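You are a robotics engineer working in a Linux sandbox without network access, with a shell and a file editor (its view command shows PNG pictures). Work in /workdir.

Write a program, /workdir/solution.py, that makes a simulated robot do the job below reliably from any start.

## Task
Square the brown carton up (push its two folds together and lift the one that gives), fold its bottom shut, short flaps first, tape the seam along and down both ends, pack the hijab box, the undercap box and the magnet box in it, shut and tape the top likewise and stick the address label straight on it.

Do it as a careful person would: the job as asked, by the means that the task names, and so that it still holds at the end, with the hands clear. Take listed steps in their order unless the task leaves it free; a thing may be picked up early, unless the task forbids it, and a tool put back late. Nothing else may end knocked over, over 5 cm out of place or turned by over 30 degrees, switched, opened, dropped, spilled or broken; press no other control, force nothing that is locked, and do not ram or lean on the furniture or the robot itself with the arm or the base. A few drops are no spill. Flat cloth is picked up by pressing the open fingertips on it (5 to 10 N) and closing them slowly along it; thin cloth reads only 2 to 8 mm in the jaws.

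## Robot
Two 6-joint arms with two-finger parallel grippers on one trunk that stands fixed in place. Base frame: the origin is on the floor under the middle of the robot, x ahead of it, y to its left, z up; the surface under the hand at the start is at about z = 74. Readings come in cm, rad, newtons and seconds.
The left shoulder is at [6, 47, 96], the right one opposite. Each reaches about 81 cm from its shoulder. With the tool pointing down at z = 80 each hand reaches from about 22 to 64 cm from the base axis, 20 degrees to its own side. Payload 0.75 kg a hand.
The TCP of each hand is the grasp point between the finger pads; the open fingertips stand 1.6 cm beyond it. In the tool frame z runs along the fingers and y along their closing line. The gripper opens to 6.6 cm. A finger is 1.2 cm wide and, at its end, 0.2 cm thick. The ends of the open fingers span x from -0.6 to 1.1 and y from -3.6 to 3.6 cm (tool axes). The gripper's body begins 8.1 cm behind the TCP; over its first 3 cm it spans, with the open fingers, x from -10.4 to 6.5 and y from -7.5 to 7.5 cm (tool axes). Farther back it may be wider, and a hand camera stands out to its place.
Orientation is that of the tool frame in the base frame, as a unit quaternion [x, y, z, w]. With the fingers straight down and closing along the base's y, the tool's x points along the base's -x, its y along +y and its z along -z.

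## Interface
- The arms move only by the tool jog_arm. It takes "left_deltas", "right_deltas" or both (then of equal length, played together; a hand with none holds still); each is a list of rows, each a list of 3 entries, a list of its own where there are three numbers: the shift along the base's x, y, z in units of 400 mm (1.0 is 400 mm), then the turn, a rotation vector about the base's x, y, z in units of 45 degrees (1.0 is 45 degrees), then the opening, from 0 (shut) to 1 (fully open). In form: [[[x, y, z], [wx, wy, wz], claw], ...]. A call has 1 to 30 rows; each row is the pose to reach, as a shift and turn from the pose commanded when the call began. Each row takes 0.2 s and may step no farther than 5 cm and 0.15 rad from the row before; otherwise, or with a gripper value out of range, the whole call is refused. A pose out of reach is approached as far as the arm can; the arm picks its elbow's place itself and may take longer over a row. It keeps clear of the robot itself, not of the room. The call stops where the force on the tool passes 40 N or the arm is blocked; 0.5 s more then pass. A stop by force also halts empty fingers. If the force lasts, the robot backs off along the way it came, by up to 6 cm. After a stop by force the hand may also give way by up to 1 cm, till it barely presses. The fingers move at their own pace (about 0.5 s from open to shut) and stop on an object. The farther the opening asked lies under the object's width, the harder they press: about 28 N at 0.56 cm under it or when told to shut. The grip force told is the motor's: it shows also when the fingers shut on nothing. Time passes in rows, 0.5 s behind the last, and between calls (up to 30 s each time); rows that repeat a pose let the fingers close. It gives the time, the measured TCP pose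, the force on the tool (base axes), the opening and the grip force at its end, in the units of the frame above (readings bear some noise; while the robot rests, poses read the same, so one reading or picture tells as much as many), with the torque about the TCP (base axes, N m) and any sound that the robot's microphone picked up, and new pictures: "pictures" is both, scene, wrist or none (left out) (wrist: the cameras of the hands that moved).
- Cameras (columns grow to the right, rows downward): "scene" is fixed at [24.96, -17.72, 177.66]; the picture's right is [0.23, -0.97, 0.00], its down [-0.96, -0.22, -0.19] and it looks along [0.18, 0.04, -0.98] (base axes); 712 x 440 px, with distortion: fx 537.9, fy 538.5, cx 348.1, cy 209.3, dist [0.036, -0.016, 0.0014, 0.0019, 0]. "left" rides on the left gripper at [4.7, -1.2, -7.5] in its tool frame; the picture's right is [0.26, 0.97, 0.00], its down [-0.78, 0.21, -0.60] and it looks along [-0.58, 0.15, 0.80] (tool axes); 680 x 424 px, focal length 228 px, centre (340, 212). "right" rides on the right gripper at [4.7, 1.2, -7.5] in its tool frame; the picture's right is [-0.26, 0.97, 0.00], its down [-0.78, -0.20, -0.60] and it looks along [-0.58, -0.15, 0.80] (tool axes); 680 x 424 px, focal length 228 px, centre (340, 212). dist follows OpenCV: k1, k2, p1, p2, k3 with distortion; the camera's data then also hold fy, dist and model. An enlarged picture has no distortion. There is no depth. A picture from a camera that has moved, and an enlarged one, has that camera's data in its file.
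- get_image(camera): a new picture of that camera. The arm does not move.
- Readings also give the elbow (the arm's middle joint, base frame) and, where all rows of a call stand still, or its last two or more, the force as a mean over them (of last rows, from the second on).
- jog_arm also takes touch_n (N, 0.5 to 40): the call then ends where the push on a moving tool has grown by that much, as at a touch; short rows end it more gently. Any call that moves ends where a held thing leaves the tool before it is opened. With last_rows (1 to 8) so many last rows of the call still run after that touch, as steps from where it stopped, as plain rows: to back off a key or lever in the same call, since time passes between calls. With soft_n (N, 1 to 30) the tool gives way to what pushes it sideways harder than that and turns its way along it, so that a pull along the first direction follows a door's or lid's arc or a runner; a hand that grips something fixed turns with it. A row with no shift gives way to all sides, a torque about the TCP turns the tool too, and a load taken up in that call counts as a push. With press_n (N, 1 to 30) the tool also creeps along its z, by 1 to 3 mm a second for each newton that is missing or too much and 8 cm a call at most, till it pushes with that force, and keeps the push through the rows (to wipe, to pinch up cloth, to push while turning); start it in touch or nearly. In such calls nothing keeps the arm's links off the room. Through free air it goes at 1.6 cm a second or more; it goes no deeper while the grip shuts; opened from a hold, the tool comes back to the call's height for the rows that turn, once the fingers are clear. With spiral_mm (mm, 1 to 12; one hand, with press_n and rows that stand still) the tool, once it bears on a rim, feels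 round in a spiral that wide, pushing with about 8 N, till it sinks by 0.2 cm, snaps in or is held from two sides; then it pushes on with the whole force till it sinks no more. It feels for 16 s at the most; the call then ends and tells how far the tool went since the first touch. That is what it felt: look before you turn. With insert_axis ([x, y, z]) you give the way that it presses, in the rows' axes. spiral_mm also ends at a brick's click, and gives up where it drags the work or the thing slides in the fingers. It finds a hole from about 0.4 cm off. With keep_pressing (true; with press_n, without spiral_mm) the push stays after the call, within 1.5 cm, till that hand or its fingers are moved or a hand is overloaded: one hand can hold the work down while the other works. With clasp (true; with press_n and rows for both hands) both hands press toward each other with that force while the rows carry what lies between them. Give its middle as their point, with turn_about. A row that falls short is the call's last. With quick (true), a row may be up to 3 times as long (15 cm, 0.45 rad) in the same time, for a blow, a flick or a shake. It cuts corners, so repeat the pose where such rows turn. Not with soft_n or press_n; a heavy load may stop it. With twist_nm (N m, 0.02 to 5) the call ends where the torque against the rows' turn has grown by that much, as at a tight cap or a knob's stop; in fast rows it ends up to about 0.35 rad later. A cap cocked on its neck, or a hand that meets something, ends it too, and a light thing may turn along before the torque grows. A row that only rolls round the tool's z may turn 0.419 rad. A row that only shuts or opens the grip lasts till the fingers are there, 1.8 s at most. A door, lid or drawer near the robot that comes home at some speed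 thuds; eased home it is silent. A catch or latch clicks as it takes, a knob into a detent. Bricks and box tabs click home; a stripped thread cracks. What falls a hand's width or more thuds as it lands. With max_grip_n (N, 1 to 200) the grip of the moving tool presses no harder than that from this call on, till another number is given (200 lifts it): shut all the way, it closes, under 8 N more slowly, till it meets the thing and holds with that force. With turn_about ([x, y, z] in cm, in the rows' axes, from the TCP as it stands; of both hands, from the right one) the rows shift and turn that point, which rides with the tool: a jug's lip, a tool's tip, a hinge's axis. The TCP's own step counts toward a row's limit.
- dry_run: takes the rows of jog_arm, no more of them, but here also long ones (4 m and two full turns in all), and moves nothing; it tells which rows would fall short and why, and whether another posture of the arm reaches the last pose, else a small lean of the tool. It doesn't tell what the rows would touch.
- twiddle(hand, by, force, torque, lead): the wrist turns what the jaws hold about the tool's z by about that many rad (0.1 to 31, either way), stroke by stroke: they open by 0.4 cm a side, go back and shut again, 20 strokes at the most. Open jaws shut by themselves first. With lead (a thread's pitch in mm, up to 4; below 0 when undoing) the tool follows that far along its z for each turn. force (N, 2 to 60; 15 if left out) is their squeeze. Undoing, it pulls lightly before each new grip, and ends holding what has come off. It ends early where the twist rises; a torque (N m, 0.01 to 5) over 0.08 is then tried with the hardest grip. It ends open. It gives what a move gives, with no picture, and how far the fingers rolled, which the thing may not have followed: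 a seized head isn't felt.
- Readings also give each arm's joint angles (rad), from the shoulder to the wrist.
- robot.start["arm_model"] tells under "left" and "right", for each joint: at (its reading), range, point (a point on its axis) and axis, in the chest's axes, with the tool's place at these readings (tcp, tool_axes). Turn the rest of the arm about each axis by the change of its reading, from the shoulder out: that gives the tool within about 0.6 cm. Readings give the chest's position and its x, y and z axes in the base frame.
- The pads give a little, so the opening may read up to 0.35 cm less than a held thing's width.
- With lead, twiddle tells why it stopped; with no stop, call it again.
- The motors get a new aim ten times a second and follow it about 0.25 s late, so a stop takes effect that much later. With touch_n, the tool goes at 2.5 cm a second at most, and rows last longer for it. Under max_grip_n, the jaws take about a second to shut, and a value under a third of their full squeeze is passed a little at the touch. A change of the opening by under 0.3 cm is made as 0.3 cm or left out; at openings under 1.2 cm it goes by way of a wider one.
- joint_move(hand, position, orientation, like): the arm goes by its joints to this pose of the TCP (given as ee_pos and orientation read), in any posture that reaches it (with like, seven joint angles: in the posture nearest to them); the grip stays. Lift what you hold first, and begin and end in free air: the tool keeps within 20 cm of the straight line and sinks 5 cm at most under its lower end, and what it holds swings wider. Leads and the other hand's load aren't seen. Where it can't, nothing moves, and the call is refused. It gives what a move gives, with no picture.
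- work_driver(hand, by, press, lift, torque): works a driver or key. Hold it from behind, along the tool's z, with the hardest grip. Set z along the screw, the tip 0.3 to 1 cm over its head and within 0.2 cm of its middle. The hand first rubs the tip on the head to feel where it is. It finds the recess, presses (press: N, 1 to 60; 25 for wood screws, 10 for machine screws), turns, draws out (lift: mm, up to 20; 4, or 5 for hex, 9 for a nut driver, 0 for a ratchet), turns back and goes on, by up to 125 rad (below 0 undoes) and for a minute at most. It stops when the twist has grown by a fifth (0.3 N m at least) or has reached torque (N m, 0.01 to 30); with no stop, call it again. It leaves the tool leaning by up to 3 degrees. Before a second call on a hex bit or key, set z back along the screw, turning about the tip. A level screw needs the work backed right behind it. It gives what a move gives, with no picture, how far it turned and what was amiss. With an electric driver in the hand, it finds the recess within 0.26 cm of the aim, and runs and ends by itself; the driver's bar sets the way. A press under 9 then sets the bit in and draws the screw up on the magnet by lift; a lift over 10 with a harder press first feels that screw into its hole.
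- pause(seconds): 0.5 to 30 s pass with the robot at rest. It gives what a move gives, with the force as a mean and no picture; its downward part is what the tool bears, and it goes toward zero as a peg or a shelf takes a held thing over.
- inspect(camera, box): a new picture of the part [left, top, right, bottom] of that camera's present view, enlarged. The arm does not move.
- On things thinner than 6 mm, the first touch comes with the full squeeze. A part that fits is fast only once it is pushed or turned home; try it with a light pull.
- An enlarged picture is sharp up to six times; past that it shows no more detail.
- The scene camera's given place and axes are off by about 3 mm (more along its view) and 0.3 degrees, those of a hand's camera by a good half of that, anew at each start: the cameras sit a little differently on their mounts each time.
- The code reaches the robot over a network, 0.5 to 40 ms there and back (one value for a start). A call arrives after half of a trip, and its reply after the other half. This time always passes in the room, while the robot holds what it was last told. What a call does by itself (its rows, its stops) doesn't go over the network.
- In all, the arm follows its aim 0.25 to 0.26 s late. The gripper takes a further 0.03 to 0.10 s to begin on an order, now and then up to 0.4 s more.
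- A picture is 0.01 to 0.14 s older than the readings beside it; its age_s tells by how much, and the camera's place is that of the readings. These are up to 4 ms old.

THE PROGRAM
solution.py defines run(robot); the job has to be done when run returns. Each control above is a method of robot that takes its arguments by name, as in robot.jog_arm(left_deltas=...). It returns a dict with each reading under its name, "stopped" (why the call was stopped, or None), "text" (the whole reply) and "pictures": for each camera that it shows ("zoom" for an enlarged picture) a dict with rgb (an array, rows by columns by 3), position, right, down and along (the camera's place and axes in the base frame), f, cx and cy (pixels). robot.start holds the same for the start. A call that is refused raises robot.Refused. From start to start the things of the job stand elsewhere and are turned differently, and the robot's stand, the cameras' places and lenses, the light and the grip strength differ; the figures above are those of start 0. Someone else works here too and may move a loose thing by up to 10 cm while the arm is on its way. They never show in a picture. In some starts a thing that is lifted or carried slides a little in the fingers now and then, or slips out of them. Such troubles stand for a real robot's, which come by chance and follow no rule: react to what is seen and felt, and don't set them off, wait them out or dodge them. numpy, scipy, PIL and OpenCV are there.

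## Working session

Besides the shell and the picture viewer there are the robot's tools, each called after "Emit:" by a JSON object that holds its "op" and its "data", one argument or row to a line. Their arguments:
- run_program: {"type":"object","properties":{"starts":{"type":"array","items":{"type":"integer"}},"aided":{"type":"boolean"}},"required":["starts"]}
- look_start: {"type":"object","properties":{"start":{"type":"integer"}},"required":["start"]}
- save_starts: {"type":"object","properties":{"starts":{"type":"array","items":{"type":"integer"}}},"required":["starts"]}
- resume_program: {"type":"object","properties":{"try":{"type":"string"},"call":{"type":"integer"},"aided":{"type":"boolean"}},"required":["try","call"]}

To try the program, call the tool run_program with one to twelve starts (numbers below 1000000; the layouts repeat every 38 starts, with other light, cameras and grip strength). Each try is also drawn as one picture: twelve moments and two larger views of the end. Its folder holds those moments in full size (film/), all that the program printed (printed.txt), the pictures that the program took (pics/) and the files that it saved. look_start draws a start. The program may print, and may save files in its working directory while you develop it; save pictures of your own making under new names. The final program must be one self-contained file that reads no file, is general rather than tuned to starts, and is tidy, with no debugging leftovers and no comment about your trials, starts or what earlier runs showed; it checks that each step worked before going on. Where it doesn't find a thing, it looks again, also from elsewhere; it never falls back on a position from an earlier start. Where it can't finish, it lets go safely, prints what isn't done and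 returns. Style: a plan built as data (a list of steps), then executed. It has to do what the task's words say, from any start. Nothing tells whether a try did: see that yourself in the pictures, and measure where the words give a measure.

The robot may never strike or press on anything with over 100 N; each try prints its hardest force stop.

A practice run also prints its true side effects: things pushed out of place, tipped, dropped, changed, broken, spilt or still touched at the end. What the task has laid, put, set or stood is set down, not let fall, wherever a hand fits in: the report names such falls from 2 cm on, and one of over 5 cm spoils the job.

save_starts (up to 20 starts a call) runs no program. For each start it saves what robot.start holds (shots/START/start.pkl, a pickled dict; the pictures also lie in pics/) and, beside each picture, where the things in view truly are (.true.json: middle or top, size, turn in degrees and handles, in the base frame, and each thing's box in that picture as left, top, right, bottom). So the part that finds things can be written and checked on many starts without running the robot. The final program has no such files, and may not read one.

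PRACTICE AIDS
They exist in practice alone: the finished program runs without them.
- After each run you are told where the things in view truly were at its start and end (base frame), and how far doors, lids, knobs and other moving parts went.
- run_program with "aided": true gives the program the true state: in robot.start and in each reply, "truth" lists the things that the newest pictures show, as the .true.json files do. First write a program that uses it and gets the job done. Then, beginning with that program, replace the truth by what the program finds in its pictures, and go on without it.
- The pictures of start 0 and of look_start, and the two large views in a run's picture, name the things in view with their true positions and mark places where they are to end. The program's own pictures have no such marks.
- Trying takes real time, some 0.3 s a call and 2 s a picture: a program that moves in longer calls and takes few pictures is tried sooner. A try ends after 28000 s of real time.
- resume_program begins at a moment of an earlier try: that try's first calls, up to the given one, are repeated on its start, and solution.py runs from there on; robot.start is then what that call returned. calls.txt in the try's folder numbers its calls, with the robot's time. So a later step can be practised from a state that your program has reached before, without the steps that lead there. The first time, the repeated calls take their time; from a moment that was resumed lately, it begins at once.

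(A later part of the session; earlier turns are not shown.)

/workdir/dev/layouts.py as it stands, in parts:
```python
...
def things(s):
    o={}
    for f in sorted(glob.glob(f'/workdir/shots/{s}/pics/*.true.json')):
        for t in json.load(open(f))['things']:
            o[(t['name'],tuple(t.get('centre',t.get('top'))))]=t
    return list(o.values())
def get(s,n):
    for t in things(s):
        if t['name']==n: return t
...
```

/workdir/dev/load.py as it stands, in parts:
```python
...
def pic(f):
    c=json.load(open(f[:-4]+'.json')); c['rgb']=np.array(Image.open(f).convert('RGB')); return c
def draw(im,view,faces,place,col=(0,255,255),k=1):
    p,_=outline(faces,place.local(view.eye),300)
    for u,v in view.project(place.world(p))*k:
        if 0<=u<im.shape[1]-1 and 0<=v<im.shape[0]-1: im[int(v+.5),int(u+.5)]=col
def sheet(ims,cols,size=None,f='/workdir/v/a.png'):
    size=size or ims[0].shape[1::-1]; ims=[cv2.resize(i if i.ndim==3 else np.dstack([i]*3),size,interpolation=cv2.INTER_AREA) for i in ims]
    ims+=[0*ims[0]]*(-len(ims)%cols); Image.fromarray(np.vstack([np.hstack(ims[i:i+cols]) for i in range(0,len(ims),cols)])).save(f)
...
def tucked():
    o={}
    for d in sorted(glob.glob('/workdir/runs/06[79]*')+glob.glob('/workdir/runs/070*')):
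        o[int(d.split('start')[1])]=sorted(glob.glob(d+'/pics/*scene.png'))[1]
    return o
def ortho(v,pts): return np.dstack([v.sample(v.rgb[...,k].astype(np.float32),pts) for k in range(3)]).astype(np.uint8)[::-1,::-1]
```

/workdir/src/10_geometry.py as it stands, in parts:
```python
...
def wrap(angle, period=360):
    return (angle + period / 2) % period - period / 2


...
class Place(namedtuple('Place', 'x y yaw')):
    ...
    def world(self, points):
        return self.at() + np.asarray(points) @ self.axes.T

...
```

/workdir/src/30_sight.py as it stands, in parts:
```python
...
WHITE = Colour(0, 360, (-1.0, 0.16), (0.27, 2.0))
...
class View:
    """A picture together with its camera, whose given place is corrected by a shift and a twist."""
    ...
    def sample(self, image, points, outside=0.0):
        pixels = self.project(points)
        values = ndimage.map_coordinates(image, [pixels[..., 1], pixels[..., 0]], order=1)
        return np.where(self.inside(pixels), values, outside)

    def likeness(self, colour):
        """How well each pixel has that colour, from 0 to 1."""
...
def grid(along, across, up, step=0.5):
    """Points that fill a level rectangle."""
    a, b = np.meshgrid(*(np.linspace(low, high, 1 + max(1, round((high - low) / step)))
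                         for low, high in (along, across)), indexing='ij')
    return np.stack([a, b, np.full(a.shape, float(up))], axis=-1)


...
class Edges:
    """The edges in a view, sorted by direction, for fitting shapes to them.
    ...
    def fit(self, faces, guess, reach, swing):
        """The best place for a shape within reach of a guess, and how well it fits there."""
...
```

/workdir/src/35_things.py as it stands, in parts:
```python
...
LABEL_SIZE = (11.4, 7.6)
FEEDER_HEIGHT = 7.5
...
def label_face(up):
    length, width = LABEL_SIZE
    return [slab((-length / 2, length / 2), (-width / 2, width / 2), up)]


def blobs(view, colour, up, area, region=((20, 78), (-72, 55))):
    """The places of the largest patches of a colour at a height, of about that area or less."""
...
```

```bash
cd /workdir; cat dev/x_tape.py dev/x_pack.py dev/x_gun.py; grep -n "def crease_pose" -A25 dev/x_flap.py; cat dev/mont.py
```

```text
from x_work import *
class Gun:
    def __init__(s,b,H,c,u,zt,off):
        s.b,s.H,s.c,s.u,s.zt,s.off=b,H,c,u,zt,off.copy(); s.n=np.cross(Z,u); s.M=np.array([u,s.n,Z]); s.zero=np.zeros(3)
    def W(s,x,z,be,fu=0,fz=0): return (s.c+(s.zt-74)*Z+(V(x,0,z)-s.off)@s.M,use_frame(s.u,be),fu*s.u+fz*Z)
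    def at(s): return s.M@(roller_now(s.b,s.H)-s.c-(s.zt-74)*Z)+s.off
    def F(s): return s.M@feel(s.b,'right','defl')-s.zero
    def give(s,d):
        b=s.b; J=jac('right',b.q['right']); r=b.goal['right'][1]@b.point['right']; A=J[:3]+np.cross(J[3:].T,r).T; d=d@s.M
        return d@(A/STIFF)@A.T@d
    def mv(s,*ws,tag='',**kw):
        ok=carry(s.b,s.H,[s.W(*w) for w in ws],speed=1.2,turn=.06,**kw)
        print(tag,tuple(round(float(x),1) for x in ws[-1]),'at',s.at().round(1),'F',s.F().round(1),extra(s.b.last)); return ok
    def press(s,x,z,be,fu,fz,tol=1.2,tries=3,tag=''):
        """go there and trim the push"""
        f=V(fu,0,fz); d=unit(f)
        for k in range(tries):
            s.mv((x,z,be,fu,fz),tag=tag); e=np.linalg.norm(f)+s.F()@d
            s.off-=np.clip(.8*e*s.give(d),-1.2,1.2)*d
            s.b.trim['right'][:3]-=.5*s.at()[1]*s.n
            if abs(e)<tol: break
    def true(s,tag=''): gstate(s.b,s.H,s.zt,tag)
    def zoom(s): r=look(s.b); zoom_scene(s.b.r,r['pictures']['scene'],s.c+(s.zt-74)*Z,12)

def feel(b,h,none=None):
    q=b.qm(h); J=jac(h,q); R=b.pose(h)[1]; W,at=b.cargo[h]
    tau=STIFF*(q-ik(h,*b.cmd[h],q)[0]+SAG+DRAG*b.drag[h])+J.T@np.r_[W*Z,np.cross(R@at,W*Z)]
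    A=(J[:3]+np.cross(J[3:].T,R@b.point[h]).T).T/SIG[:,None]; tau=tau/SIG
    if none is not None: A=np.vstack([A,none/1.5]); tau=np.r_[tau,0]
    return np.linalg.lstsq(A,tau,rcond=None)[0]
class Gun(Gun):
    def F(s): return s.M@feel(s.b,'right',s.n)-s.zero
    def to(s,p,be,f,tag=''):
        s.p=p; s.be=be; return s.mv((p[0],p[2],be,f[0],f[2]),tag=tag)
    def lay(s,p,be,nrm,F=6,tries=3,tag='',tol=1.3):
        for k in range(tries):
            s.to(p,be,-F*nrm,tag); e=F-s.F()@nrm
            s.off+=np.clip(.8*e*s.give(nrm),-1.5,1.5)*nrm
            s.b.trim['right'][:3]-=.5*s.at()[1]*s.n
            if abs(e)<tol: break
    def corner(s,t,nrm,F=6):
        ref=s.at()@nrm; p=s.p
        for k in range(12):
            p=p+.6*t; s.to(p,s.be,-F*nrm,'corner')
            if ref-s.at()@nrm>1.0 and s.F()@nrm<2.8: break
        return s.at()*V(1,0,1)
def run_tape(g,bn=-25,bf=63):
    b=g.b; U=X; W_=Z
    g.mv((16,-5,bn)); b.settle('right',n=2); g.mv((13.5,-5,bn))
    for z in(-5,-3.5,-2): g.lay(V(12.5,0,z),bn,U,tag='near')
    p=g.corner(Z,U); g.true()
    g.off-=p-V(10,0,1.2); g.lay(V(9.8,0,1.2),bn,Z,tag='land'); g.true()
    for x,be in((8,-15),(5.5,0),(3,10)): g.lay(V(x,0,1.2),be,Z,tries=2,tag='top')
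    hold2(b,g.c,g.u,g.zt)
    for x,be in((0,25),(-3,40),(-6,55),(-8.5,bf)): g.lay(V(x,0,1.2),be,Z,tries=2,tag='top')
    g.true(); p=g.corner(-U,Z); g.true()
    g.off-=p-V(-12.5,0,-1.3); g.lay(V(-12.5,0,-1.5),bf,-U,tag='far'); g.true()
    for z in(-3.3,-5): g.lay(V(-12.5,0,z),bf,-U,tag='far')
    g.true()
    for be in(52,44,36,28):
        g.lay(V(-12.5,0,-5),be,-U,tries=1,tag='cut')
        if 'snap' in b.last['text']: break
    g.true(); g.mv((-12.5,-5,be),(-15,-5,be),(-15,4,35))
def put_gun(b,G,yaw,H):
    Rg=gframe(yaw); p=G+Rg@H[0]; R=Rg@H[1]
    b.trim['right'][:]=0
    transit(b,{'right':ik('right',p+20*Z-6*X,R)[0]}); b.go('right',p+4*Z,R,free=True); b.settle('right'); print(gun(look(b)))
    b.point['right']=b.cargo['right'][1]
    for k in range(8):
        b.go('right',p+(3-.7*k)*Z,speed=.7); F=feel(b,'right'); print(k,F.round(1),b.err('right').round(1))
        if F[2]>3: break
    print(gun(look(b))); b.cargo['right']=(0,O); b.point['right']=O
    b.go('right',*b.pose('right'),.8,hold=2); b.by('right',-8*R[:,2]); b.by('right',12*Z); print(gun(look(b)))
from x_tape import *
def cl3(m,u,ph,gap=0,F=0,t=8):
    o={}
    for h,d in(('left',u),('right',-u)):
        R=rot(np.cross(Z,d),t*abs(math.cos(math.radians(ph))))@rot(-u,ph)@lean(d,90); o[h]=(m-(11.35+gap)*d-1.6*R[:,2],R,1,F*d)
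    return o
def flip(b,c,u,to):
    m=c+11*Z; hi=to+16*Z; lo=to+7.3*Z
    A=[cl3(m+17*Z,u,180,7,t=25),cl3(m+3*Z,u,180,4,t=16),cl3(m,u,180,2,t=14)]; B=[cl3(m+5*Z,u,180,F=6,t=14),cl3(hi,u,180,F=6,t=14)]; C=[cl3(hi,u,ph,F=6,t=np.interp(ph,[0,180],[12,14])) for ph in range(170,-1,-10)]
    begin(b,A+B+C); both(b,A[1:],free=True); b.settle()
    both(b,[cl3(m,u,180,t=14),cl3(m,u,180,F=6,t=14)],speed=1); print([feel(b,h).round(1) for h in HANDS])
    both(b,B,speed=2); show(look(b),'lift')
    both(b,C[:9]); show(look(b),'half'); both(b,C[9:]); show(look(b),'turned')
    both(b,[cl3(lo+1.5*Z,u,0,F=6,t=12)],speed=1.5); show(look(b),'low')
    both(b,[cl3(lo,u,0,F=6,t=12)],speed=1); show(look(b),'low')
    both(b,[cl3(lo,u,0,t=12),cl3(lo,u,0,3,t=12)],speed=1); show(look(b),'let go')
    both(b,[cl3(lo+20*Z,u,0,7,t=30)]); home(b)
def cl3(m,u,ph,gap=0,F=0,t=8,g=.3):
    o={}
    for h,d in(('left',u),('right',-u)):
        R=rot(np.cross(Z,d),t*abs(math.cos(math.radians(ph))))@rot(-u,ph)@lean(d,90); o[h]=(m-(11.35+gap)*d-1.6*R[:,2],R,g,F*d)
    return o
def squeeze(b,pose,u,want):
    F=want
    for h in HANDS: b.point[h]=1.6*Z
    for k in range(4):
        both(b,[pose(F)],speed=1); f=(feel(b,'right')@u-feel(b,'left')@u)/2; print('  squeeze',round(F,1),[feel(b,h).round(1) for h in HANDS])
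        F=np.clip(F+1.1*(want-f),0,want+6)
        if abs(want-f)<1: break
    return F
def flip(b,c,u,to):
    m=c+11.6*Z; hi=to+17.5*Z; lo=to+6.3*Z
    A=[cl3(m+17*Z,u,180,7,t=25),cl3(m+3*Z,u,180,4,t=16),cl3(m,u,180,2,t=12)]; C=lambda F:[cl3(hi,u,ph,F=F,t=12) for ph in range(180,-1,-10)]
    begin(b,A+C(0)); both(b,A[1:],free=True); b.settle()
    both(b,[cl3(m,u,180,t=12)],speed=1); F=squeeze(b,lambda F:cl3(m,u,180,F=F,t=12),u,8); C=C(F)
    both(b,C[:1],speed=2); show(look(b),'lift')
    both(b,C[1:10]); show(look(b),'half'); print([feel(b,h).round(1) for h in HANDS]); both(b,C[10:]); show(look(b),'turned'); print([feel(b,h).round(1) for h in HANDS])
    both(b,[cl3(lo+1.5*Z,u,0,F=F,t=12)],speed=1.5); show(look(b),'low')
    both(b,[cl3(lo,u,0,F=F,t=12)],speed=1); show(look(b),'low')
    both(b,[cl3(lo,u,0,t=12),cl3(lo,u,0,3,t=12)],speed=1); show(look(b),'let go')
    both(b,[cl3(lo+20*Z,u,0,7,t=30)]); home(b)
def shift(b,c,u,to,u2,z,want=6):
    m=c+(z-74)*Z; m2=to+(z-74)*Z; a0=math.degrees(math.atan2(u[1],u[0])); a1=math.degrees(math.atan2(u2[1],u2[0])); t=25
    A=[cl3(m+15*Z,u,0,4,t=35),cl3(m+2*Z,u,0,3,t=t),cl3(m,u,0,2,t=t)]; B=lambda F:[cl3(m+(m2-m)*k/6+2*Z,hd(a0+(a1-a0)*k/6),0,F=F,t=t) for k in range(7)]
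    E=[cl3(m2,u2,0,t=t),cl3(m2,u2,0,3,t=t),cl3(m2+15*Z,u2,0,4,t=35)]
    begin(b,A+B(0)+E); both(b,A[1:],free=True); b.settle()
    both(b,[cl3(m,u,0,t=t)],speed=1); F=squeeze(b,lambda F:cl3(m,u,0,F=F,t=t),u,want)
    both(b,B(F),speed=2,turn=.08); show(look(b),'moved'); both(b,[cl3(m2-.3*Z,u2,0,F=F,t=t)],speed=1)
    both(b,E[:2],speed=1); both(b,E[2:]); home(b); show(look(b),'set')
def tops(r): return {''.join(w[0] for w in k.split()):t['now'] for k,t in parts(r).items() if 'top' in k}
def crease(b,c,u,zh,plan):
    n=np.cross(Z,u)
    def P(inw,upw,F=0,Fz=0,g=1):
        o=crease_pose(c,u,zh,inw,upw,g); return {h:o[h]+(F*d-Fz*Z,) for h,d in(('left',u),('right',-u))}
    begin(b,[P(-7,10),P(1.4,-2.8)]); both(b,[P(-7,6)],free=True); b.settle()
    both(b,[P(-4.5,5.7),P(-3.4,5.5,2),P(-1,4.5,2,2),P(1,2.7,1,3),P(1.6,.5,0,3)],speed=1.5); print('flat',tops(look(b)))
    for angle,t in plan:
        both(b,[P(1.6,.5,0,3),P(1.4,-2.8,0,3)],speed=1.5); print('down',tops(look(b)))
        w={h:min(6.6,.55+(zh-b.tip(h)[2]+.4)*math.tan(math.radians(180-angle))) for h in HANDS}
        both(b,[{h:P(w[h]/2-.2,-2.8,0,2,(6.6+(w[h]-6.6)*k)/6.6)[h] for h in HANDS} for k in(.3,.6,1)],hold=4); print('pinch',tops(look(b)))
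        while t>0: b.last=b.r.pause(seconds=min(t,30)); t-=30
        both(b,[P(1.2,-2.8)],hold=2); both(b,[P(1.2,3.5)],speed=2); print('free',angle,tops(look(b)))
    both(b,[P(-5,11)]); b.last=b.r.pause(seconds=30); print('later',tops(look(b)))
from x_flap import *
ROLLER=V(14.2,-5.0,0); 
def gframe(yaw): return np.column_stack([hd(yaw),hd(yaw+90),Z])
def hold_in_gun(tilt,a=-5): return V(a,-1.8,-.3),lean(X,tilt)
def use_frame(u,beta):
    """gun upright, travelling along -u; beta>0 tips its top toward the travel"""
    n=np.cross(Z,u); return rot(n,-beta)@np.column_stack([-Z,u,-n])
def tool_at(roller,Rg,hold,ROLLER=ROLLER): return roller+Rg@(hold[0]-ROLLER),Rg@hold[1]
def swing(b,h,p,R,n=12,**kw):
    q0=b.q[h]; q1=ik(h,p,R)[0]
    return b.play({h:[fk(h,q0+(q1-q0)*k/n) for k in range(1,n+1)]},**kw)
def gun(r):
    t=T(r,'red tape gun'); return t and (t['centre'],t['yaw'],t['tilt'],t.get('handles'))
def take_gun(b,G,yaw,H):
    Rg=gframe(yaw); p=G+Rg@H[0]; R=Rg@H[1]
    b.play({'right':[(p+14*Z,R,1),(p+5*Z,R,1)]},free=True); b.settle('right')
    b.go('right',p,R,speed=1.5); b.settle('right'); b.report(['right'])
    b.go('right',g=0,hold=4,max_grip_n=200); b.report(['right']); print(b.last['right_gripper_force'])
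    b.go('right',p+4*Z,speed=1); b.report(['right']); print(gun(b.r.get_image(camera='right')))
    b.go('right',p+24*Z-6*X,speed=2)
def hold_flaps(b,c,u,zt,s=-6,F=10):
    R=lean(u,45); p=c+s*u+(zt-74)*Z-1.6*R[:,2]
    b.play({'left':[(p+11*Z-6*u,R,1),(p+7*Z,R,1)]},free=True); b.settle('left')
    b.go('left',p,f=-F*Z,speed=1); b.report(['left'])
def roller_now(b,H):
    p,R=b.pose('right'); Rg=R@H[1].T; return p+Rg@(ROLLER-H[0])
def carry(b,H,ws,**kw):
    """ws: roller place, gun frame, push"""
    o=[]
    for q,Rg,f in ws:
        p,R=tool_at(q,Rg,H); o.append((p,R,None,f))
    return b.play({'right':o},**kw)

def roller_true(r,n):
    t=T(r,'red tape gun')
    if not t: return None
    c=V(*t['centre']); d=unit(c-V(*t['handles'][0])); w=unit(-n+d*(d@n)); a=rot(w,-10.9)@d; l=np.cross(w,a)
    return c+14.2*a-5*l,a
def local(c,u,zt,p): n=np.cross(Z,u); return V((p-c)@u,(p-c)@n,p[2]-zt).round(1)
def gstate(b,H,zt,tag=''):
    r=look(b); c,u=standing(r); n=np.cross(Z,u); rt=roller_true(r,n) or roller_true(b.r.get_image(camera='right'),n); p=parts(r)
    print(tag,'fk',local(c,u,zt,roller_now(b,H)),'true',rt and local(c,u,zt,rt[0]),'beta',rt and round(math.degrees(math.asin(rt[1]@u))),rt and round(math.degrees(math.asin(rt[1]@n))),'F',b.force('right').round(0),'c',c[:2],round(math.degrees(math.atan2(u[1],u[0]))),[round(t['now']) for k,t in p.items() if k.split()[0] in('front','back') and k.endswith('flap')],extra(b.last))
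    return r
30:def crease_pose(c,u,zh,inw,upw,g=1,tilt=20,off=3):
31-    o={}; n=np.cross(Z,u); R=lean(n,tilt)
32-    for h,d in(('left',u),('right',-u)):
33-        o[h]=(c+(zh-74+upw)*Z+(inw-11.1)*d+off*n-1.6*R[:,2],R,g)
34-    return o
35-def crease(b,c,u,zh,angle=150):
36-    P=lambda *a,**k: crease_pose(c,u,zh,*a,**k)
37-    both(b,[P(-7,11),P(-7,6)],free=True); b.settle()
38-    both(b,[P(-3.4,5.5),P(-1,4.5),P(1,2.7),P(1.6,.5),P(1.4,-3.4)],speed=1.5); show(look(b),'down'); b.report()
39-    w={h:.55+(zh-b.tip(h)[2])*math.tan(math.radians(180-angle)) for h in HANDS}; print(w)
40-    both(b,[{h:P(w[h]/2-.2,-3.4,(6.6+(w[h]-6.6)*k)/6.6)[h] for h in HANDS} for k in(.3,.6,1)],hold=4); show(look(b),'pinch'); b.report()
41-    b.last=b.r.pause(seconds=12); show(look(b),'held')
42-    both(b,[P(1.2,-3.4,1)],hold=2); both(b,[P(1.2,2,1),P(-6,11,1)],speed=2); show(look(b),'free')
43-def fold_long(b,c,u,zh):
44-    both(b,[up(long_(c,u,zh,-20),6*Z),long_(c,u,zh,-20)],free=True); b.settle()
45-    for a,e in((-10,30),(40,70),(80,100)):
46-        both(b,[long_(c,u,zh,t) for t in range(a,e+1,10)],speed=1.5); show(look(b),e); print(b.err('left').round(1),b.err('right').round(1))
47-    b.last=b.r.pause(seconds=15); show(look(b),'held')
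48-    both(b,[long_(c,u,zh,t) for t in range(80,29,-10)],speed=1.5); show(look(b),'back')
#!/usr/bin/env python3
"""mont.py RUN [cols] [scale] [pattern|a:b ...] -> v/a.png"""
import sys,glob,os
from PIL import Image, ImageDraw
run=sys.argv[1]
ds=sorted(glob.glob('/workdir/runs/*'))
d=ds[-1] if run=='last' else [x for x in ds if os.path.basename(x).startswith(run)][0]
cols=int(sys.argv[2]) if len(sys.argv)>2 else 3
sc=float(sys.argv[3]) if len(sys.argv)>3 else 1
fs=[f for f in sorted(glob.glob(d+'/pics/*.png')) if not os.path.basename(f).startswith('000')]
if len(sys.argv)>4:
    o=[]
    for a in sys.argv[4:]:
        if ':' in a: o+=fs[slice(*[int(x) if x else None for x in a.split(':')])]
        elif a.lstrip('-').isdigit(): o.append(fs[int(a)])
        else: o+=sorted(glob.glob(d+'/'+a))
    fs=o
w,h=int(712*sc),int(443*sc)
W=Image.new('RGB',(w*cols,h*((len(fs)+cols-1)//cols)))
for i,f in enumerate(fs):
    im=Image.open(f).convert('RGB'); k=min(w/im.width,h/im.height); im=im.resize((int(im.width*k),int(im.height*k)),Image.LANCZOS)
    ImageDraw.Draw(im).text((3,3),os.path.basename(f),fill=(255,255,0)); W.paste(im,((i%cols)*w,(i//cols)*h))
W.save('/workdir/v/a.png'); print(d,len(fs))
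```

```bash
cd /workdir; cat runs/066_start22/solution.py | tail -60; cat dev/layouts.py; grep -n "def low" -A8 dev/lib1.py; cat shots/22/pics/*scene.true.json | head -c 5000
```

```text
import sys; sys.path.insert(0,'/workdir/dev')
from x_pack import *
def lab(b,c,u,zt,tag):
    r=look(b); t=T(r,'address label'); n=np.cross(Z,u)
    print(tag,t and (local(c,u,zt,V(*t['centre'])),t['yaw'],t['tilt']),extra(b.last)); return r
def run(robot):
    robot.start.update(robot.pause(seconds=.5))
    b=Bot(robot); b.load('/workdir/runs/065_start22/state.pkl')
    c=V(40.1,-9.6,74); u=hd(-53); n=np.cross(Z,u); zt=91.85
    c,u=standing(look(b)); n=np.cross(Z,u); print(c,u)
    R=lean(u,90-22,-90)
    P=lambda s,z,g=0,R=R:(c+s*u+3*n+(zt-74+z)*Z-1.6*R[:,2],R,g)
    b.by('left',10*Z); b.go('left',*P(-2,10),free=True); b.settle('left'); r=lab(b,c,u,zt,'above'); zoom_scene(robot,r['pictures']['scene'],c+18*Z,12)
    for s,z in((-2,6.5),(-3,4.5),(-3.8,2.8),(-4.1,1.6)):
        b.go('left',*P(s,z),speed=1,free=True); r=lab(b,c,u,zt,z)
    zoom_scene(robot,r['pictures']['scene'],c+18*Z,12)
    RR=lean(-u,25); Q=lambda s,m,z,F=0:(c+s*u+(3+m)*n+(zt-74+z)*Z-1.6*RR[:,2],RR,.5,-F*Z)
    begin(b,[{'right':Q(3.5,0,8)[:3]}]); b.go('right',*Q(3.5,0,3),free=True); b.settle('right'); robot.get_image(camera='right')
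    b.point['right']=1.6*Z
    b.go('right',*Q(3.5,0,0,7),speed=1); print(feel(b,'right')); lab(b,c,u,zt,'pressed'); robot.get_image(camera='right')
    b.go('left',g=.15,hold=2); lab(b,c,u,zt,'open'); robot.get_image(camera='right')
    b.go('left',*P(-7,1.6,.15),speed=.7); lab(b,c,u,zt,'back'); robot.get_image(camera='right'); print(feel(b,'left'))
    b.go('left',*P(-13,4,.15),speed=1.5); r=lab(b,c,u,zt,'back'); robot.get_image(camera='right')
    for s in(0,-4):
        b.by('right',2*Z,f=O); b.go('right',*Q(s,0,2)); b.go('right',*Q(s,0,0,7),speed=1); lab(b,c,u,zt,'dab')
    b.by('right',8*Z,f=O); home(b); r=lab(b,c,u,zt,'end'); zoom_scene(robot,r['pictures']['scene'],c+18*Z,12)
    b.save()
import json,glob,pickle,numpy as np,cv2,math
def things(s):
    o={}
    for f in sorted(glob.glob(f'/workdir/shots/{s}/pics/*.true.json')):
        for t in json.load(open(f))['things']:
            o[(t['name'],tuple(t.get('centre',t.get('top'))))]=t
    return list(o.values())
def get(s,n):
    for t in things(s):
        if t['name']==n: return t
if __name__=='__main__':
    k=2.1; W,H=int(125*k),int(75*k)
    im=np.full((H*7,W*6,3),255,np.uint8)
    names=set()
    for s in range(38):
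        ox,oy=(s%6)*W,(s//6)*H
        P=lambda x,y:(int(ox+(55-y)*k),int(oy+(88-x)*k))
        cv2.rectangle(im,(ox,oy),(ox+W,oy+H),(0,0,0),1); cv2.putText(im,str(s),(ox+3,oy+12),0,.45,(0,0,0))
        cv2.line(im,P(26,55),P(26,-70),(200,200,200)); cv2.line(im,P(20,0),P(80,0),(220,220,220))
        for t in things(s):
            names.add(t['name'])
            if 'size' not in t or 'centre' not in t: continue
            c=np.array(t['centre'][:2]); a=math.radians(t.get('yaw',0)); u=np.array([math.cos(a),math.sin(a)]); n=np.array([-u[1],u[0]]); sx,sy=t['size'][:2]
            col={'hijab box':(180,120,255),'undercap box':(0,160,0),'magnet box':(255,0,0),'address label':(0,0,0),'tape gun':(0,0,255)}.get(t['name'],(150,150,150))
            if t['name']=='brown carton': c=c+7.5*u; sx,sy=37,25.3; col=(0,110,180)
            cv2.polylines(im,[np.array([P(*(c+u*sx/2*i+n*sy/2*j)) for i,j in((1,1),(1,-1),(-1,-1),(-1,1))])],True,col,1,cv2.LINE_AA)
    cv2.imwrite('/workdir/v/a.png',im); print(names)
88:def low(R,g):
89-    o=[1.6*R[:,2]+s*g*3.3*R[:,1] for s in(1,-1)]
90-    return 1.6*R[:,2] if abs(R[2,1])<.05 else min(o,key=lambda v:v[2])
91-def cart(r):
92-    t=T(r,'brown carton')
93-    if t: c=V(*t['centre']); c[2]=74; return c,t['yaw']
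94-    t=T(r,'brown carton back wall'); a=t['axis']; yaw=math.degrees(math.atan2(a[1],a[0]))%180; yaw=(yaw-90) if yaw<90 else yaw-270
95-    c=V(*t['pivot'])-26*hd(yaw); c[2]=74; return c,yaw
96-def drag(b,to,yaw2):
{"time_s": 0.0, "things": [{"name": "brown carton", "centre": [38.6, -7.2, 74.2], "size": [22.0, 10.1, 0.4], "yaw": -85.0, "tilt": 0, "foot_top_z": [74.0, 74.3]}, {"name": "hijab box", "centre": [48.9, 30.0, 75.9], "size": [13.5, 5.5, 3.8], "yaw": -92.0, "tilt": 0, "foot_top_z": [74.0, 77.8], "box": [175, 220, 251, 267]}, {"name": "brown carton inside", "top": [34.2, -7.5, 81.8], "size": [20.8, 13.8], "yaw": -85.0}, {"name": "undercap box", "centre": [47.6, 11.6, 75.7], "size": [10.0, 5.0, 3.4], "yaw": 17.0, "tilt": 0, "foot_top_z": [74.0, 77.4], "box": [275, 188, 327, 245]}, {"name": "magnet box", "centre": [34.1, 22.8, 75.3], "size": [6.5, 4.5, 2.6], "yaw": -104.0, "tilt": 0, "foot_top_z": [74.0, 76.6], "box": [255, 288, 294, 318]}, {"name": "address label", "centre": [60.0, 24.3, 81.5], "size": [7.6, 11.4, 0.0], "yaw": -60.0, "tilt": 0, "foot_top_z": [81.4, 81.6], "box": [176, 146, 248, 211]}, {"name": "rung bracket", "centre": [38.3, 40.5, 76.1], "size": [1.6, 2.6, 4.2], "yaw": -90.0, "tilt": 0, "foot_top_z": [74.0, 78.2], "box": [169, 312, 188, 329]}, {"name": "brown carton left bottom flap", "centre": [29.9, -4.4, 74.8], "handles": [[27.1, -7.0, 74.9]], "moves": "turns", "axis": [0.08, -1.0, 0.03], "pivot": [33.7, -4.1, 74.8], "now": 0.0, "shut_open": [90.0, 0.0], "box": [370, 234, 453, 303]}, {"name": "brown carton front bottom flap", "centre": [29.8, -7.9, 74.2], "handles": [[26.5, -4.6, 74.2]], "moves": "turns", "axis": [-0.08, 1.0, 0.0], "pivot": [33.6, -7.6, 74.2], "now": 0.0, "shut_open": [90.0, 0.0], "box": [374, 234, 457, 304]}, {"name": "rung bracket",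 "centre": [44.1, 40.5, 76.1], "size": [1.6, 2.6, 4.2], "yaw": -86.0, "tilt": 0, "foot_top_z": [74.0, 78.2]}, {"name": "brown carton left wall", "centre": [38.4, -3.7, 74.8], "moves": "turns", "axis": [-1.0, -0.08, 0.0], "pivot": [39.0, -11.1, 74.9], "now": 2.0, "shut_open": [90.0, 0.0], "box": [346, 192, 432, 268]}, {"name": "rung bracket", "centre": [32.5, 40.5, 76.1], "size": [1.6, 2.6, 4.2], "yaw": -94.0, "tilt": 0, "foot_top_z": [74.0, 78.2], "box": [179, 341, 198, 359]}, {"name": "rung bracket", "centre": [49.9, 40.5, 76.1], "size": [1.6, 2.6, 4.2], "yaw": -94.0, "tilt": 0, "foot_top_z": [74.0, 78.2]}, {"name": "brown carton back bottom flap", "centre": [31.0, -22.8, 75.1], "handles": [[28.3, -26.6, 75.1]], "moves": "turns", "axis": [0.08, -1.0, 0.0], "pivot": [34.8, -22.5, 75.1], "now": 0.0, "shut_open": [90.0, 0.0], "box": [438, 198, 541, 267]}, {"name": "brown carton back wall", "centre": [39.9, -22.1, 75.1], "moves": "turns", "axis": [-1.0, -0.08, 0.0], "pivot": [40.8, -33.1, 74.9], "now": 178.0, "shut_open": [90.0, 0.0], "box": [410, 140, 507, 235]}, {"name": "rung", "centre": [46.5, 45.7, 75.9], "size": [34.4, 1.8, 1.8], "yaw": 0.0, "tilt": 0, "foot_top_z": [75.0, 76.8], "box": [106, 210, 173, 380]}]}
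```

```bash
cd /workdir/dev; cat > t24.py <<'E'
from load import *
ims=[]
for s in (12,26,32,10,6,15):
    f=tucked()[s]; v=View(pic(f)); im=v.rgb.copy()
    L=[t for t in things(s) if 'label' in t] if isinstance(things(s),dict) else None
    bl=blobs(v,WHITE,FEEDER_HEIGHT,np.prod(LABEL_SIZE),((42,80),(-5,45)))
    print(s,L,[np.round(b,1) for b in bl])
    for g in bl:
        p,sc=Edges(v,WHITE).fit(label_face(FEEDER_HEIGHT),g,3,90); print('   ',np.round(p,1),round(sc,2)); draw(im,v,label_face(FEEDER_HEIGHT),p)
    ims+=[im[:300,:400],(v.likeness(WHITE)*255).astype(np.uint8)[:300,:400]]
sheet(ims,4)
E
python t24.py
```

```text
12 None [array([ 69.3,   3.8, 135.3]), array([  49.7,   20.5, -153.1])]
    [ 68.7   0.7 217.9] 0.48
    [  49.8   20.6 -152.8] 0.76
26 None [array([ 62.7,  29.9, 144.7]), array([  59.8,    9.9, -175.1])]
    [ 62.7  29.8 143.9] 0.77
    [  60.3    7.8 -174.3] 0.27
32 None [array([  57.7,   13.2, -157.1]), array([  72.7,    0.2, -162.8])]
    [  57.6   13.1 -153.7] 0.78
    [  70.7   -2.  -101.2] 0.42
10 None [array([ 57. ,  12.8, 171.9]), array([ 73.9,  -2.7, 175.8])]
    [ 56.9  12.7 171.7] 0.79
    [ 74.5  -5.1 171.7] 0.51
6 None [array([  51.4,   20.2, -169.6]), array([  73.1,    0.9, -146.4]), array([  67.6,   41.9, -135. ])]
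    [  51.3   20.1 -169.9] 0.8
    [  70.3   -2.5 -143.8] 0.42
    [ 69.2  45.3 -84.9] 0.35
15 None []
```

View /workdir/v/a.png

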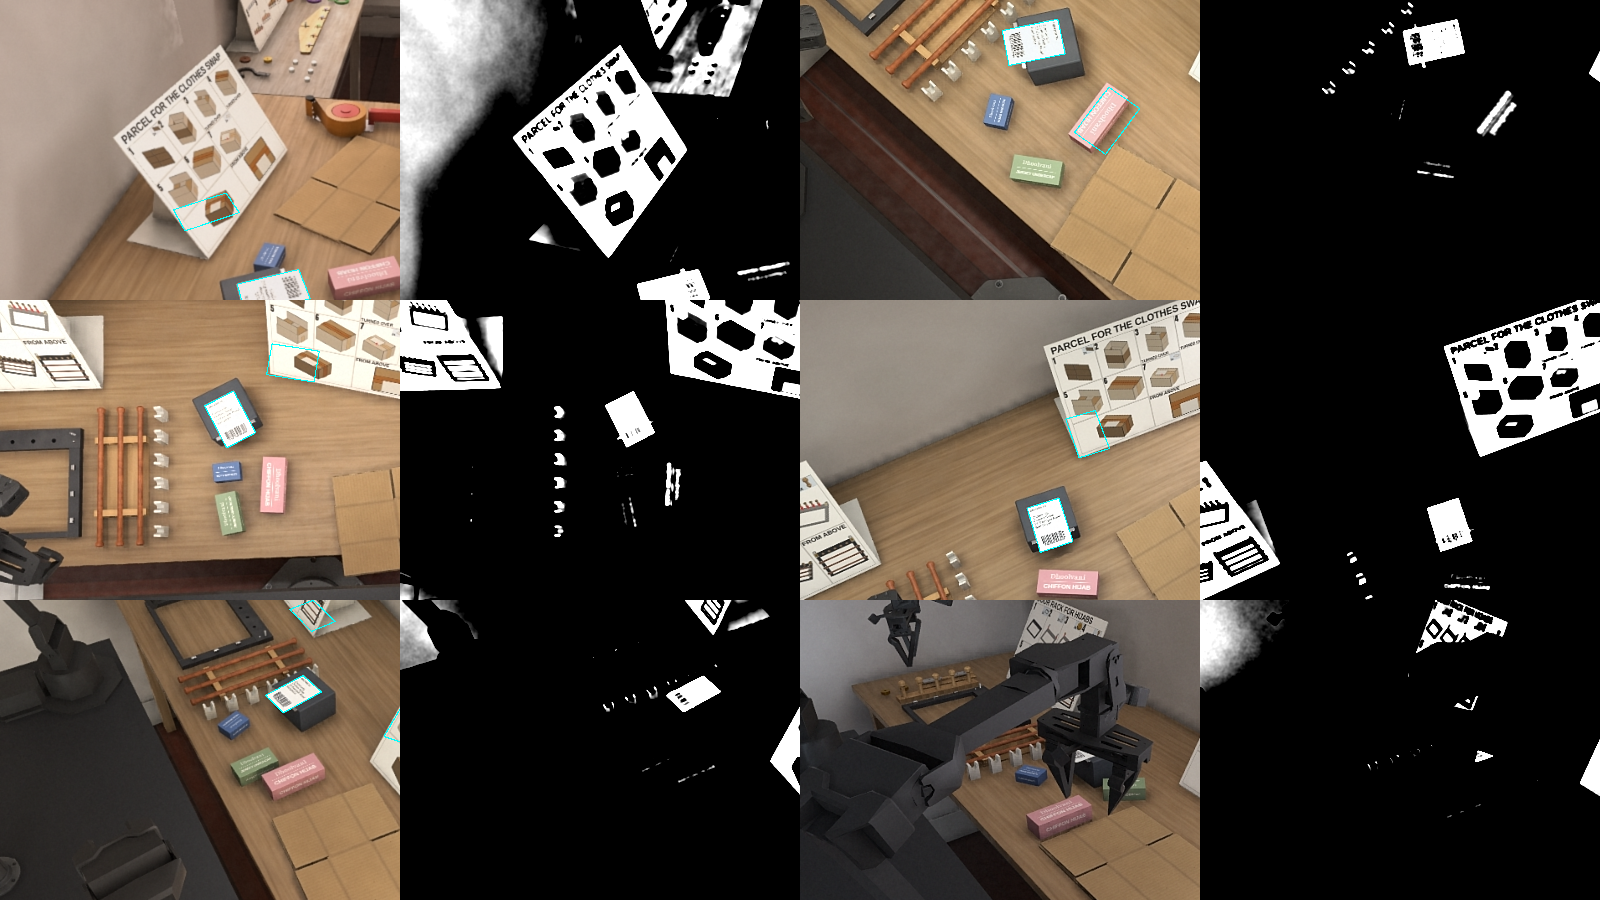

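```bash
cd /workdir/dev; cat > t24.py <<'E'
from load import *
ims=[]
for s,f in tucked().items():
    v=View(pic(f)); im=v.rgb.copy()
    bl=blobs(v,WHITE,FEEDER_HEIGHT,np.prod(LABEL_SIZE),((42,80),(-5,45)))
    for g in bl:
        p,sc=Edges(v,WHITE).fit(label_face(FEEDER_HEIGHT),g,3,90)
        if sc>.6:
            p=p._replace(yaw=wrap(p.yaw,180))
            pts=p.world(grid((-9,11),(-9,9),FEEDER_HEIGHT,.1)); ims.append(ortho(v,pts))
            rim = np.vstack([grid((-2, 8), across, FEEDER_HEIGHT).reshape(-1, 3) for across in ((-5.6, -4.6), (4.6, 5.6))])
            print(s,np.round(p,1),round(sc,2),np.percentile(v.sample(v.light,p.world(rim)),[10,50,90]),np.percentile(v.sample(v.depth,p.world(rim)),[10,50,90]), get(s,'address label') and (get(s,'address label')['centre'],get(s,'address label')['yaw']))
sheet(ims,5,(270,300))
E
python t24.py
```

```text
12 [49.8 20.6 27.2] 0.76 [-0.21 -0.17 -0.13] [0.01 0.03 0.1 ] ([50.7, 20.2, 81.5], -63.0)
26 [ 62.7  29.8 -36.1] 0.77 [-0.33 -0.28 -0.27] [0.02 0.03 0.08] ([63.2, 29.5, 81.5], -126.0)
32 [57.6 13.1 26.3] 0.78 [-0.31 -0.28 -0.23] [0.03 0.04 0.06] ([58.0, 12.1, 81.5], -64.0)
6 [51.3 20.1 10.1] 0.8 [-0.5  -0.46 -0.41] [0.04 0.07 0.08] ([51.5, 20.5, 81.5], -80.0)
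8 [57.4 21.4 -5.7] 0.8 [-0.35 -0.33 -0.32] [0.04 0.05 0.1 ] ([57.9, 20.6, 81.5], -95.0)
1 [69.1 20.4 -2.2] 0.8 [-0.46 -0.39 -0.34] [0.01 0.02 0.07] ([69.2, 20.1, 81.5], -93.0)
10 [56.9 12.7 -8.3] 0.79 [-0.33 -0.27 -0.24] [0.02 0.04 0.04] ([57.0, 12.6, 81.5], -98.0)
29 [65.3 16.4 -1.8] 0.82 [-0.44 -0.41 -0.38] [0.03 0.05 0.1 ] ([65.0, 16.7, 81.5], -92.0)
36 [62.9  6.8  9.4] 0.8 [-0.43 -0.35 -0.31] [0.03 0.04 0.05] ([63.0, 6.8, 81.5], -80.0)
```

View /workdir/v/a.png

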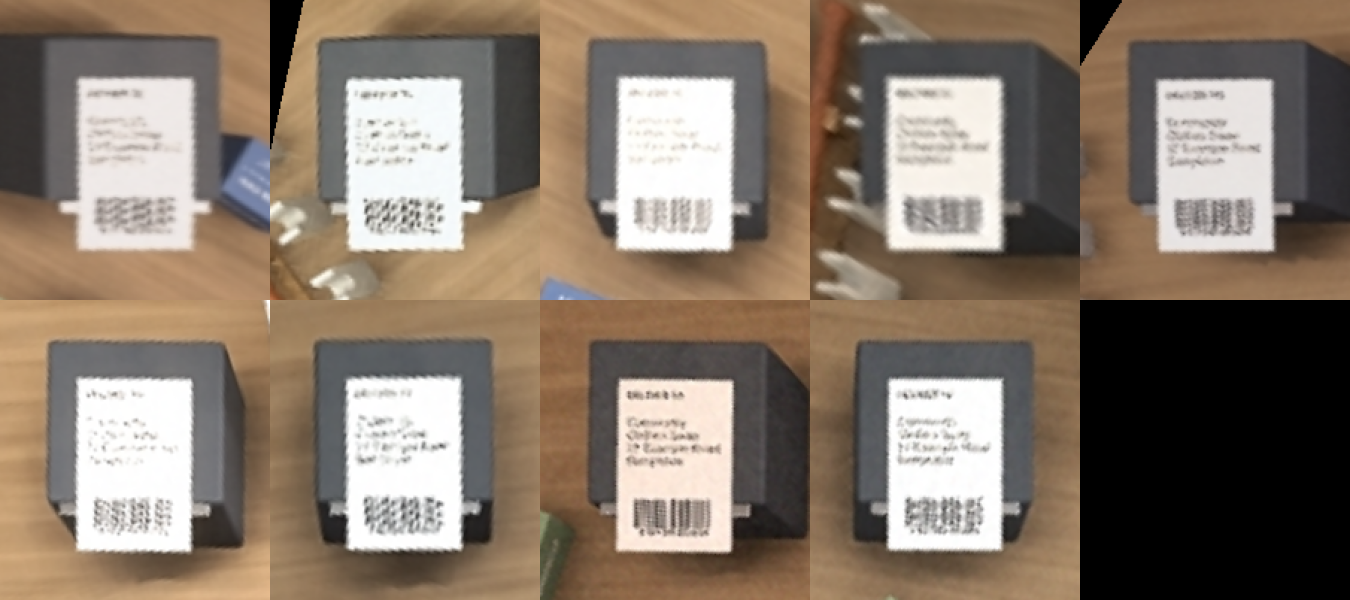

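```bash
cd /workdir/dev; ls -lt --time-style=+%H:%M *.py | head -24 | awk '{print $6,$7,$5}' | tr '\n' ';'; echo; grep -l -i "hijab\|HIJAB\|pend" t*.py x*.py; ls ../runs | tail -32 | tr '\n' ' '; for r in ../runs/05[5-9]* ../runs/06[0-5]*; do echo "== $r"; grep -v "^$" $r/solution.py | grep -n -i "crease\|hijab\|flip\|pack" | head -4 | cut -c1-220; done
```

```text
02:25 t24.py 802;02:22 t23.py 978;02:07 t22.py 312;02:07 load.py 1390;02:06 t21.py 1430;02:05 r1.py 456;02:04 t20.py 474;02:03 harness.py 2110;02:01 t19.py 2495;02:00 t18.py 1353;01:59 t17.py 1878;01:59 t16.py 891;01:56 r2.py 1305;01:55 t15.py 856;01:49 t14.py 298;01:36 t13.py 1648;01:26 t12.py 1057;01:25 t11.py 788;01:24 t10.py 375;01:02 x_pack.py 4237;00:57 t8.py 1196;00:53 x_tape.py 3818;00:47 x_work.py 11566;00:45 crop.py 848;
t10.py
t11.py
t12.py
t13.py
t15.py
t16.py
t17.py
t18.py
t19.py
t2.py
t20.py
t21.py
t22.py
t23.py
t24.py
t3.py
t5.py
x_gun.py
x_work.py
051_start22 052_start22 053_start22 054_start22 055_start22 056_start22 057_start22 058_start22 059_start22 060_start22 061_start22 062_start22 063_start22 064_start22 065_start22 066_start22 067_start12 067_start15 067_start26 067_start32 067_start6 067_start8 068_start15 068_start32 069_start12 069_start15 069_start32 070_start1 070_start10 070_start12 070_start29 070_start36 == ../runs/055_start22
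5:    b=Bot(robot); b.load('/workdir/runs/048_start22/state.pkl'); zt=91.85; H=flipped(); b.bias['right']=SAG.copy()
== ../runs/056_start22
10:    H=flipped(7,-3.4); take_gun2(b,V(59.9,-46.1,76.9),10,H); c,u=standing(look(b)); print(c,u)
== ../runs/057_start22
5:    b=Bot(robot); b.load('/workdir/runs/056_start22/state.pkl'); zt=91.85; H=flipped(7,-3.4); armed(b,H)
== ../runs/058_start22
5:    b=Bot(robot); b.load('/workdir/runs/056_start22/state.pkl'); zt=91.85; H=flipped(7,-3.4); armed(b,H)
== ../runs/059_start22
5:    b=Bot(robot); b.load('/workdir/runs/056_start22/state.pkl'); zt=91.85; H=flipped(7,-3.4); armed(b,H)
== ../runs/060_start22
5:    b=Bot(robot); b.load('/workdir/runs/056_start22/state.pkl'); zt=91.85; H=flipped(7,-3.4); armed(b,H)
== ../runs/061_start22
5:    b=Bot(robot); b.load('/workdir/runs/060_start22/state.pkl'); zt=91.85; H=flipped(7,-3.4); armed(b,H)
== ../runs/062_start22
2:from x_pack import *
9:    flip(b,c,u,V(39,-10,74)); r=look(b); show(r); print(standing(r))
== ../runs/063_start22
2:from x_pack import *
9:    flip(b,c,u,V(39,-10,74)); r=look(b); show(r); print(standing(r))
== ../runs/064_start22
2:from x_pack import *
7:    crease(b,c,u,83.9,[(120,1),(120,10),(120,30),(120,90),(135,1),(135,30)])
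== ../runs/065_start22
2:from x_pack import *
```

```bash
cd /workdir/dev; cat ../runs/064_start22/printed.txt | cut -c1-200; tail -12 ../runs/065_start22/solution.py | cut -c1-260; cat t13.py; python - <<'E'
from load import *
import glob
for f in sorted(glob.glob('/workdir/runs/064_start22/pics/*.png'))[-2:]: print(f)
E
```

```text
   posture left [ 0.9  0.5  1.3 -0.3  1.2  1. ] m0.32 w1.12 s4
   posture right [ 0.5  0.1  1.8 -0.2  0.9  0.6] m0.76 w0.64 s18
flat {'ltf': 83.6, 'rtf': 87.9, 'ftf': 1.3, 'btf': -0.6}
down {'ltf': 123.8, 'rtf': 128.4, 'ftf': 1.3}
pinch {'ltf': 121.6, 'rtf': 127.0, 'ftf': 1.3}
free 120 {'ltf': 71.1, 'rtf': 72.4, 'ftf': 1.3, 'btf': -0.6}
down {'ltf': 127.3, 'rtf': 130.0, 'ftf': 1.3}
pinch {'ltf': 122.6, 'rtf': 127.3, 'ftf': 1.3}
free 120 {'ltf': 73.5, 'rtf': 74.7, 'ftf': 1.3, 'btf': -0.6}
down {'ltf': 126.0, 'rtf': 131.1, 'ftf': 1.3}
pinch {'ltf': 122.0, 'rtf': 128.2, 'ftf': 1.3}
free 120 {'ltf': 74.4, 'rtf': 76.0, 'ftf': 1.2, 'btf': -0.6}
down {'ltf': 127.6, 'rtf': 131.3, 'ftf': 1.2}
pinch {'ltf': 121.2, 'rtf': 125.9, 'ftf': 1.2}
free 120 {'ltf': 75.2, 'rtf': 76.8, 'ftf': 1.1, 'btf': -0.5}
down {'ltf': 125.9, 'rtf': 130.4, 'ftf': 1.1}
pinch {'rtf': 140.6, 'ltf': 133.9, 'ftf': 1.1}
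free 135 {'ltf': 79.1, 'rtf': 82.6, 'ftf': 1.1, 'btf': -0.5}
down {'ltf': 126.2, 'rtf': 132.1, 'ftf': 1.1}
pinch {'rtf': 141.1, 'ltf': 133.1, 'ftf': 1.1}
free 135 {'ltf': 79.9, 'rtf': 84.6, 'ftf': 1.1, 'btf': -0.5}
later {'ltf': 79.9, 'rtf': 84.6, 'ftf': 1.1, 'btf': -0.5}
    tau=22; R=lean(d,90-tau,90); e=L-5.7*d
    P=lambda a,z=0,g=.5:(e+a*d+z*Z-1.6*R[:,2],R,g)
    for roll in(90,-90):
        R=lean(d,90-tau,roll); posture('left',[P(-6,12)[:2],P(1.5)[:2],(V(36,-3,96),lean(hd(-53),55,roll))])
    R=lean(d,90-tau,-90)
    begin(b,[{'left':P(-6,12)},{'left':P(1.5)}]); b.go('left',*P(-4),free=True); b.settle('left'); robot.get_image(camera='left')
    b.go('left',*P(1.6),speed=1); b.settle('left'); zoom_wrist(b,'left',e,80)
    b.go('left',g=0,hold=3); b.report(['left']); zoom_wrist(b,'left',e,80)
    b.go('left',*P(1.6,1.5,0),speed=.5); print(T(look(b),'address label'),feel(b,'left'))
    b.go('left',*P(-1,5,0),speed=.7); print(T(look(b),'address label'),feel(b,'left'),extra(b.last))
    b.go('left',*P(-8,12,0),speed=1.5); r=look(b); print(T(r,'address label'),extra(b.last)); robot.get_image(camera='left'); zoom_scene(robot,r['pictures']['scene'],L-8*d+12*Z,12)
    b.save()
from load import *
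L,R_='left','right'
def crease(P,zh,tl,off,skew=0):
    o={}
    for h,d in((L,P.u),(R_,-P.u)):
        R=turn(np.cross(d,Z),skew*(h==L))@lean(P.n,tl[h]); o[h]=[tip_at(P.at(0,off[h],zh+upw)+(inw-11.1)*d,R) for inw,upw in((-6,6),(-3.4,5.5),(-1,4.5),(1,2.7),(1.6,.5),(1.4,-2.8))]
    return o
def long2(P,zh):
    o={}; u,n=P.u,P.n
    for h,e,head,roll,tl,s0 in((L,-n,-30,-90,46,1.5),(R_,n,115,90,35,0)):
        o[h]=[]
        for th in(-55,-20,0,30,60,90):
            s,k=sin_cos(th); o[h].append(tip_at(P.at(s0,0,zh)-7.7*e+5.6*(s*e+k*Z)-k*e*.6,lean(turn(Z,head)@u,tl,roll)))
    return o
H=(vec(-3.4,-1.8,-.3),lean(X,7,180))
def gun(P,zt,bf=56):
    o=[]
    for s,z,be in((16,-5,-25),(12.5,-5,-25),(12,1,-25),(8,1.2,-15),(3,1.2,10),(-3,1.2,40),(-9,1.2,bf),(-12.5,0,bf),(-12.5,-5,bf),(-12.5,-5,30),(-15,4,35)):
        G=turn(P.n,-be)@np.column_stack([-Z,P.u,-P.n]); o.append(Pose(P.at(s,0,zt+z)+G@(H[0]-GUN_ROLLER),G@H[1]))
    return {R_:o}
def hold(P,zt):
    return {L:[tip_at(P.at(-7.5,0,zt+8),lean(P.u,45)),tip_at(P.at(-7.5,0,zt),lean(P.u,45)),tip_at(P.at(-3,5.9,zt),lean(turn(Z,-55)@P.u,50))]}
def rep(o): return ' '.join(f"{h[0]}{best_posture(h,p)[1]:5.2f}/{min(slack(h,x) for x in p):4.1f}" for h,p in o.items())
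if __name__=='__main__':
  for P in[Place(40,-9.5,-52),Place(40,-8,-60),Place(40,-8,-68),Place(43,-7,-52),Place(43,-7,-60),Place(43,-5,-68),Place(39,-8,-90),Place(43,-6,-90)]:
    for zt in(17.85,10.7):
        print(tuple(P),zt,'crease',rep(crease(P,zt-.6,{L:20,R_:20},{L:3,R_:3})),'|',rep(crease(P,zt-.6,{L:0,R_:20},{L:0,R_:0})),'long',rep(long2(P,zt-.2)),'gun',rep(gun(P,zt)),'hold',rep(hold(P,zt)))
/workdir/runs/064_start22/pics/340_scene.png
/workdir/runs/064_start22/pics/343_scene.png
```

```bash
cd /workdir; cat runs/064_start22/solution.py | cut -c1-200; ls runs/064_start22; tail -3 runs/064_start22/calls.txt | cut -c1-150; head -8 runs/065_start22/solution.py | cut -c1-200; grep -n "def save" -A8 dev/lib1.py | cut -c1-200
```

```text
import sys; sys.path.insert(0,'/workdir/dev')
from x_pack import *
def run(robot):
    robot.start.update(robot.pause(seconds=.5))
    b=Bot(robot); b.load('/workdir/runs/063_start22/state.pkl')
    c,u=V(41.4,-9.5,74),hd(-87)
    crease(b,c,u,83.9,[(120,1),(120,10),(120,30),(120,90),(135,1),(135,30)])
    b.save()
calls.txt
film
film.png
pics
printed.txt
solution.py
state.pkl
299 614.1 s jog_arm
300 644.6 s pause
301 644.6 s get_image
import sys; sys.path.insert(0,'/workdir/dev')
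from x_pack import *
def run(robot):
    robot.start.update(robot.pause(seconds=.5))
    b=Bot(robot); b.load('/workdir/runs/061_start22/state.pkl')
    robot.inspect(camera='scene',box=[235,0,450,135])
    r=look(b); t=T(r,'address label'); print(t); L=V(*t['centre']); d=hd(t['yaw']+90)
    zoom_scene(robot,r['pictures']['scene'],L,9)
85:    def save(s,name='state.pkl'): pickle.dump((s.goal,s.cmd,s.grip,s.q,s.drag,s.bias,s.push),open(name,'wb'))
86-    def load(s,name): s.goal,s.cmd,s.grip,s.q,s.drag,s.bias,s.push=(pickle.load(open(name,"rb"))+(s.push,))[:7]
87-
88-def low(R,g):
89-    o=[1.6*R[:,2]+s*g*3.3*R[:,1] for s in(1,-1)]
90-    return 1.6*R[:,2] if abs(R[2,1])<.05 else min(o,key=lambda v:v[2])
91-def cart(r):
92-    t=T(r,'brown carton')
93-    if t: c=V(*t['centre']); c[2]=74; return c,t['yaw']
```

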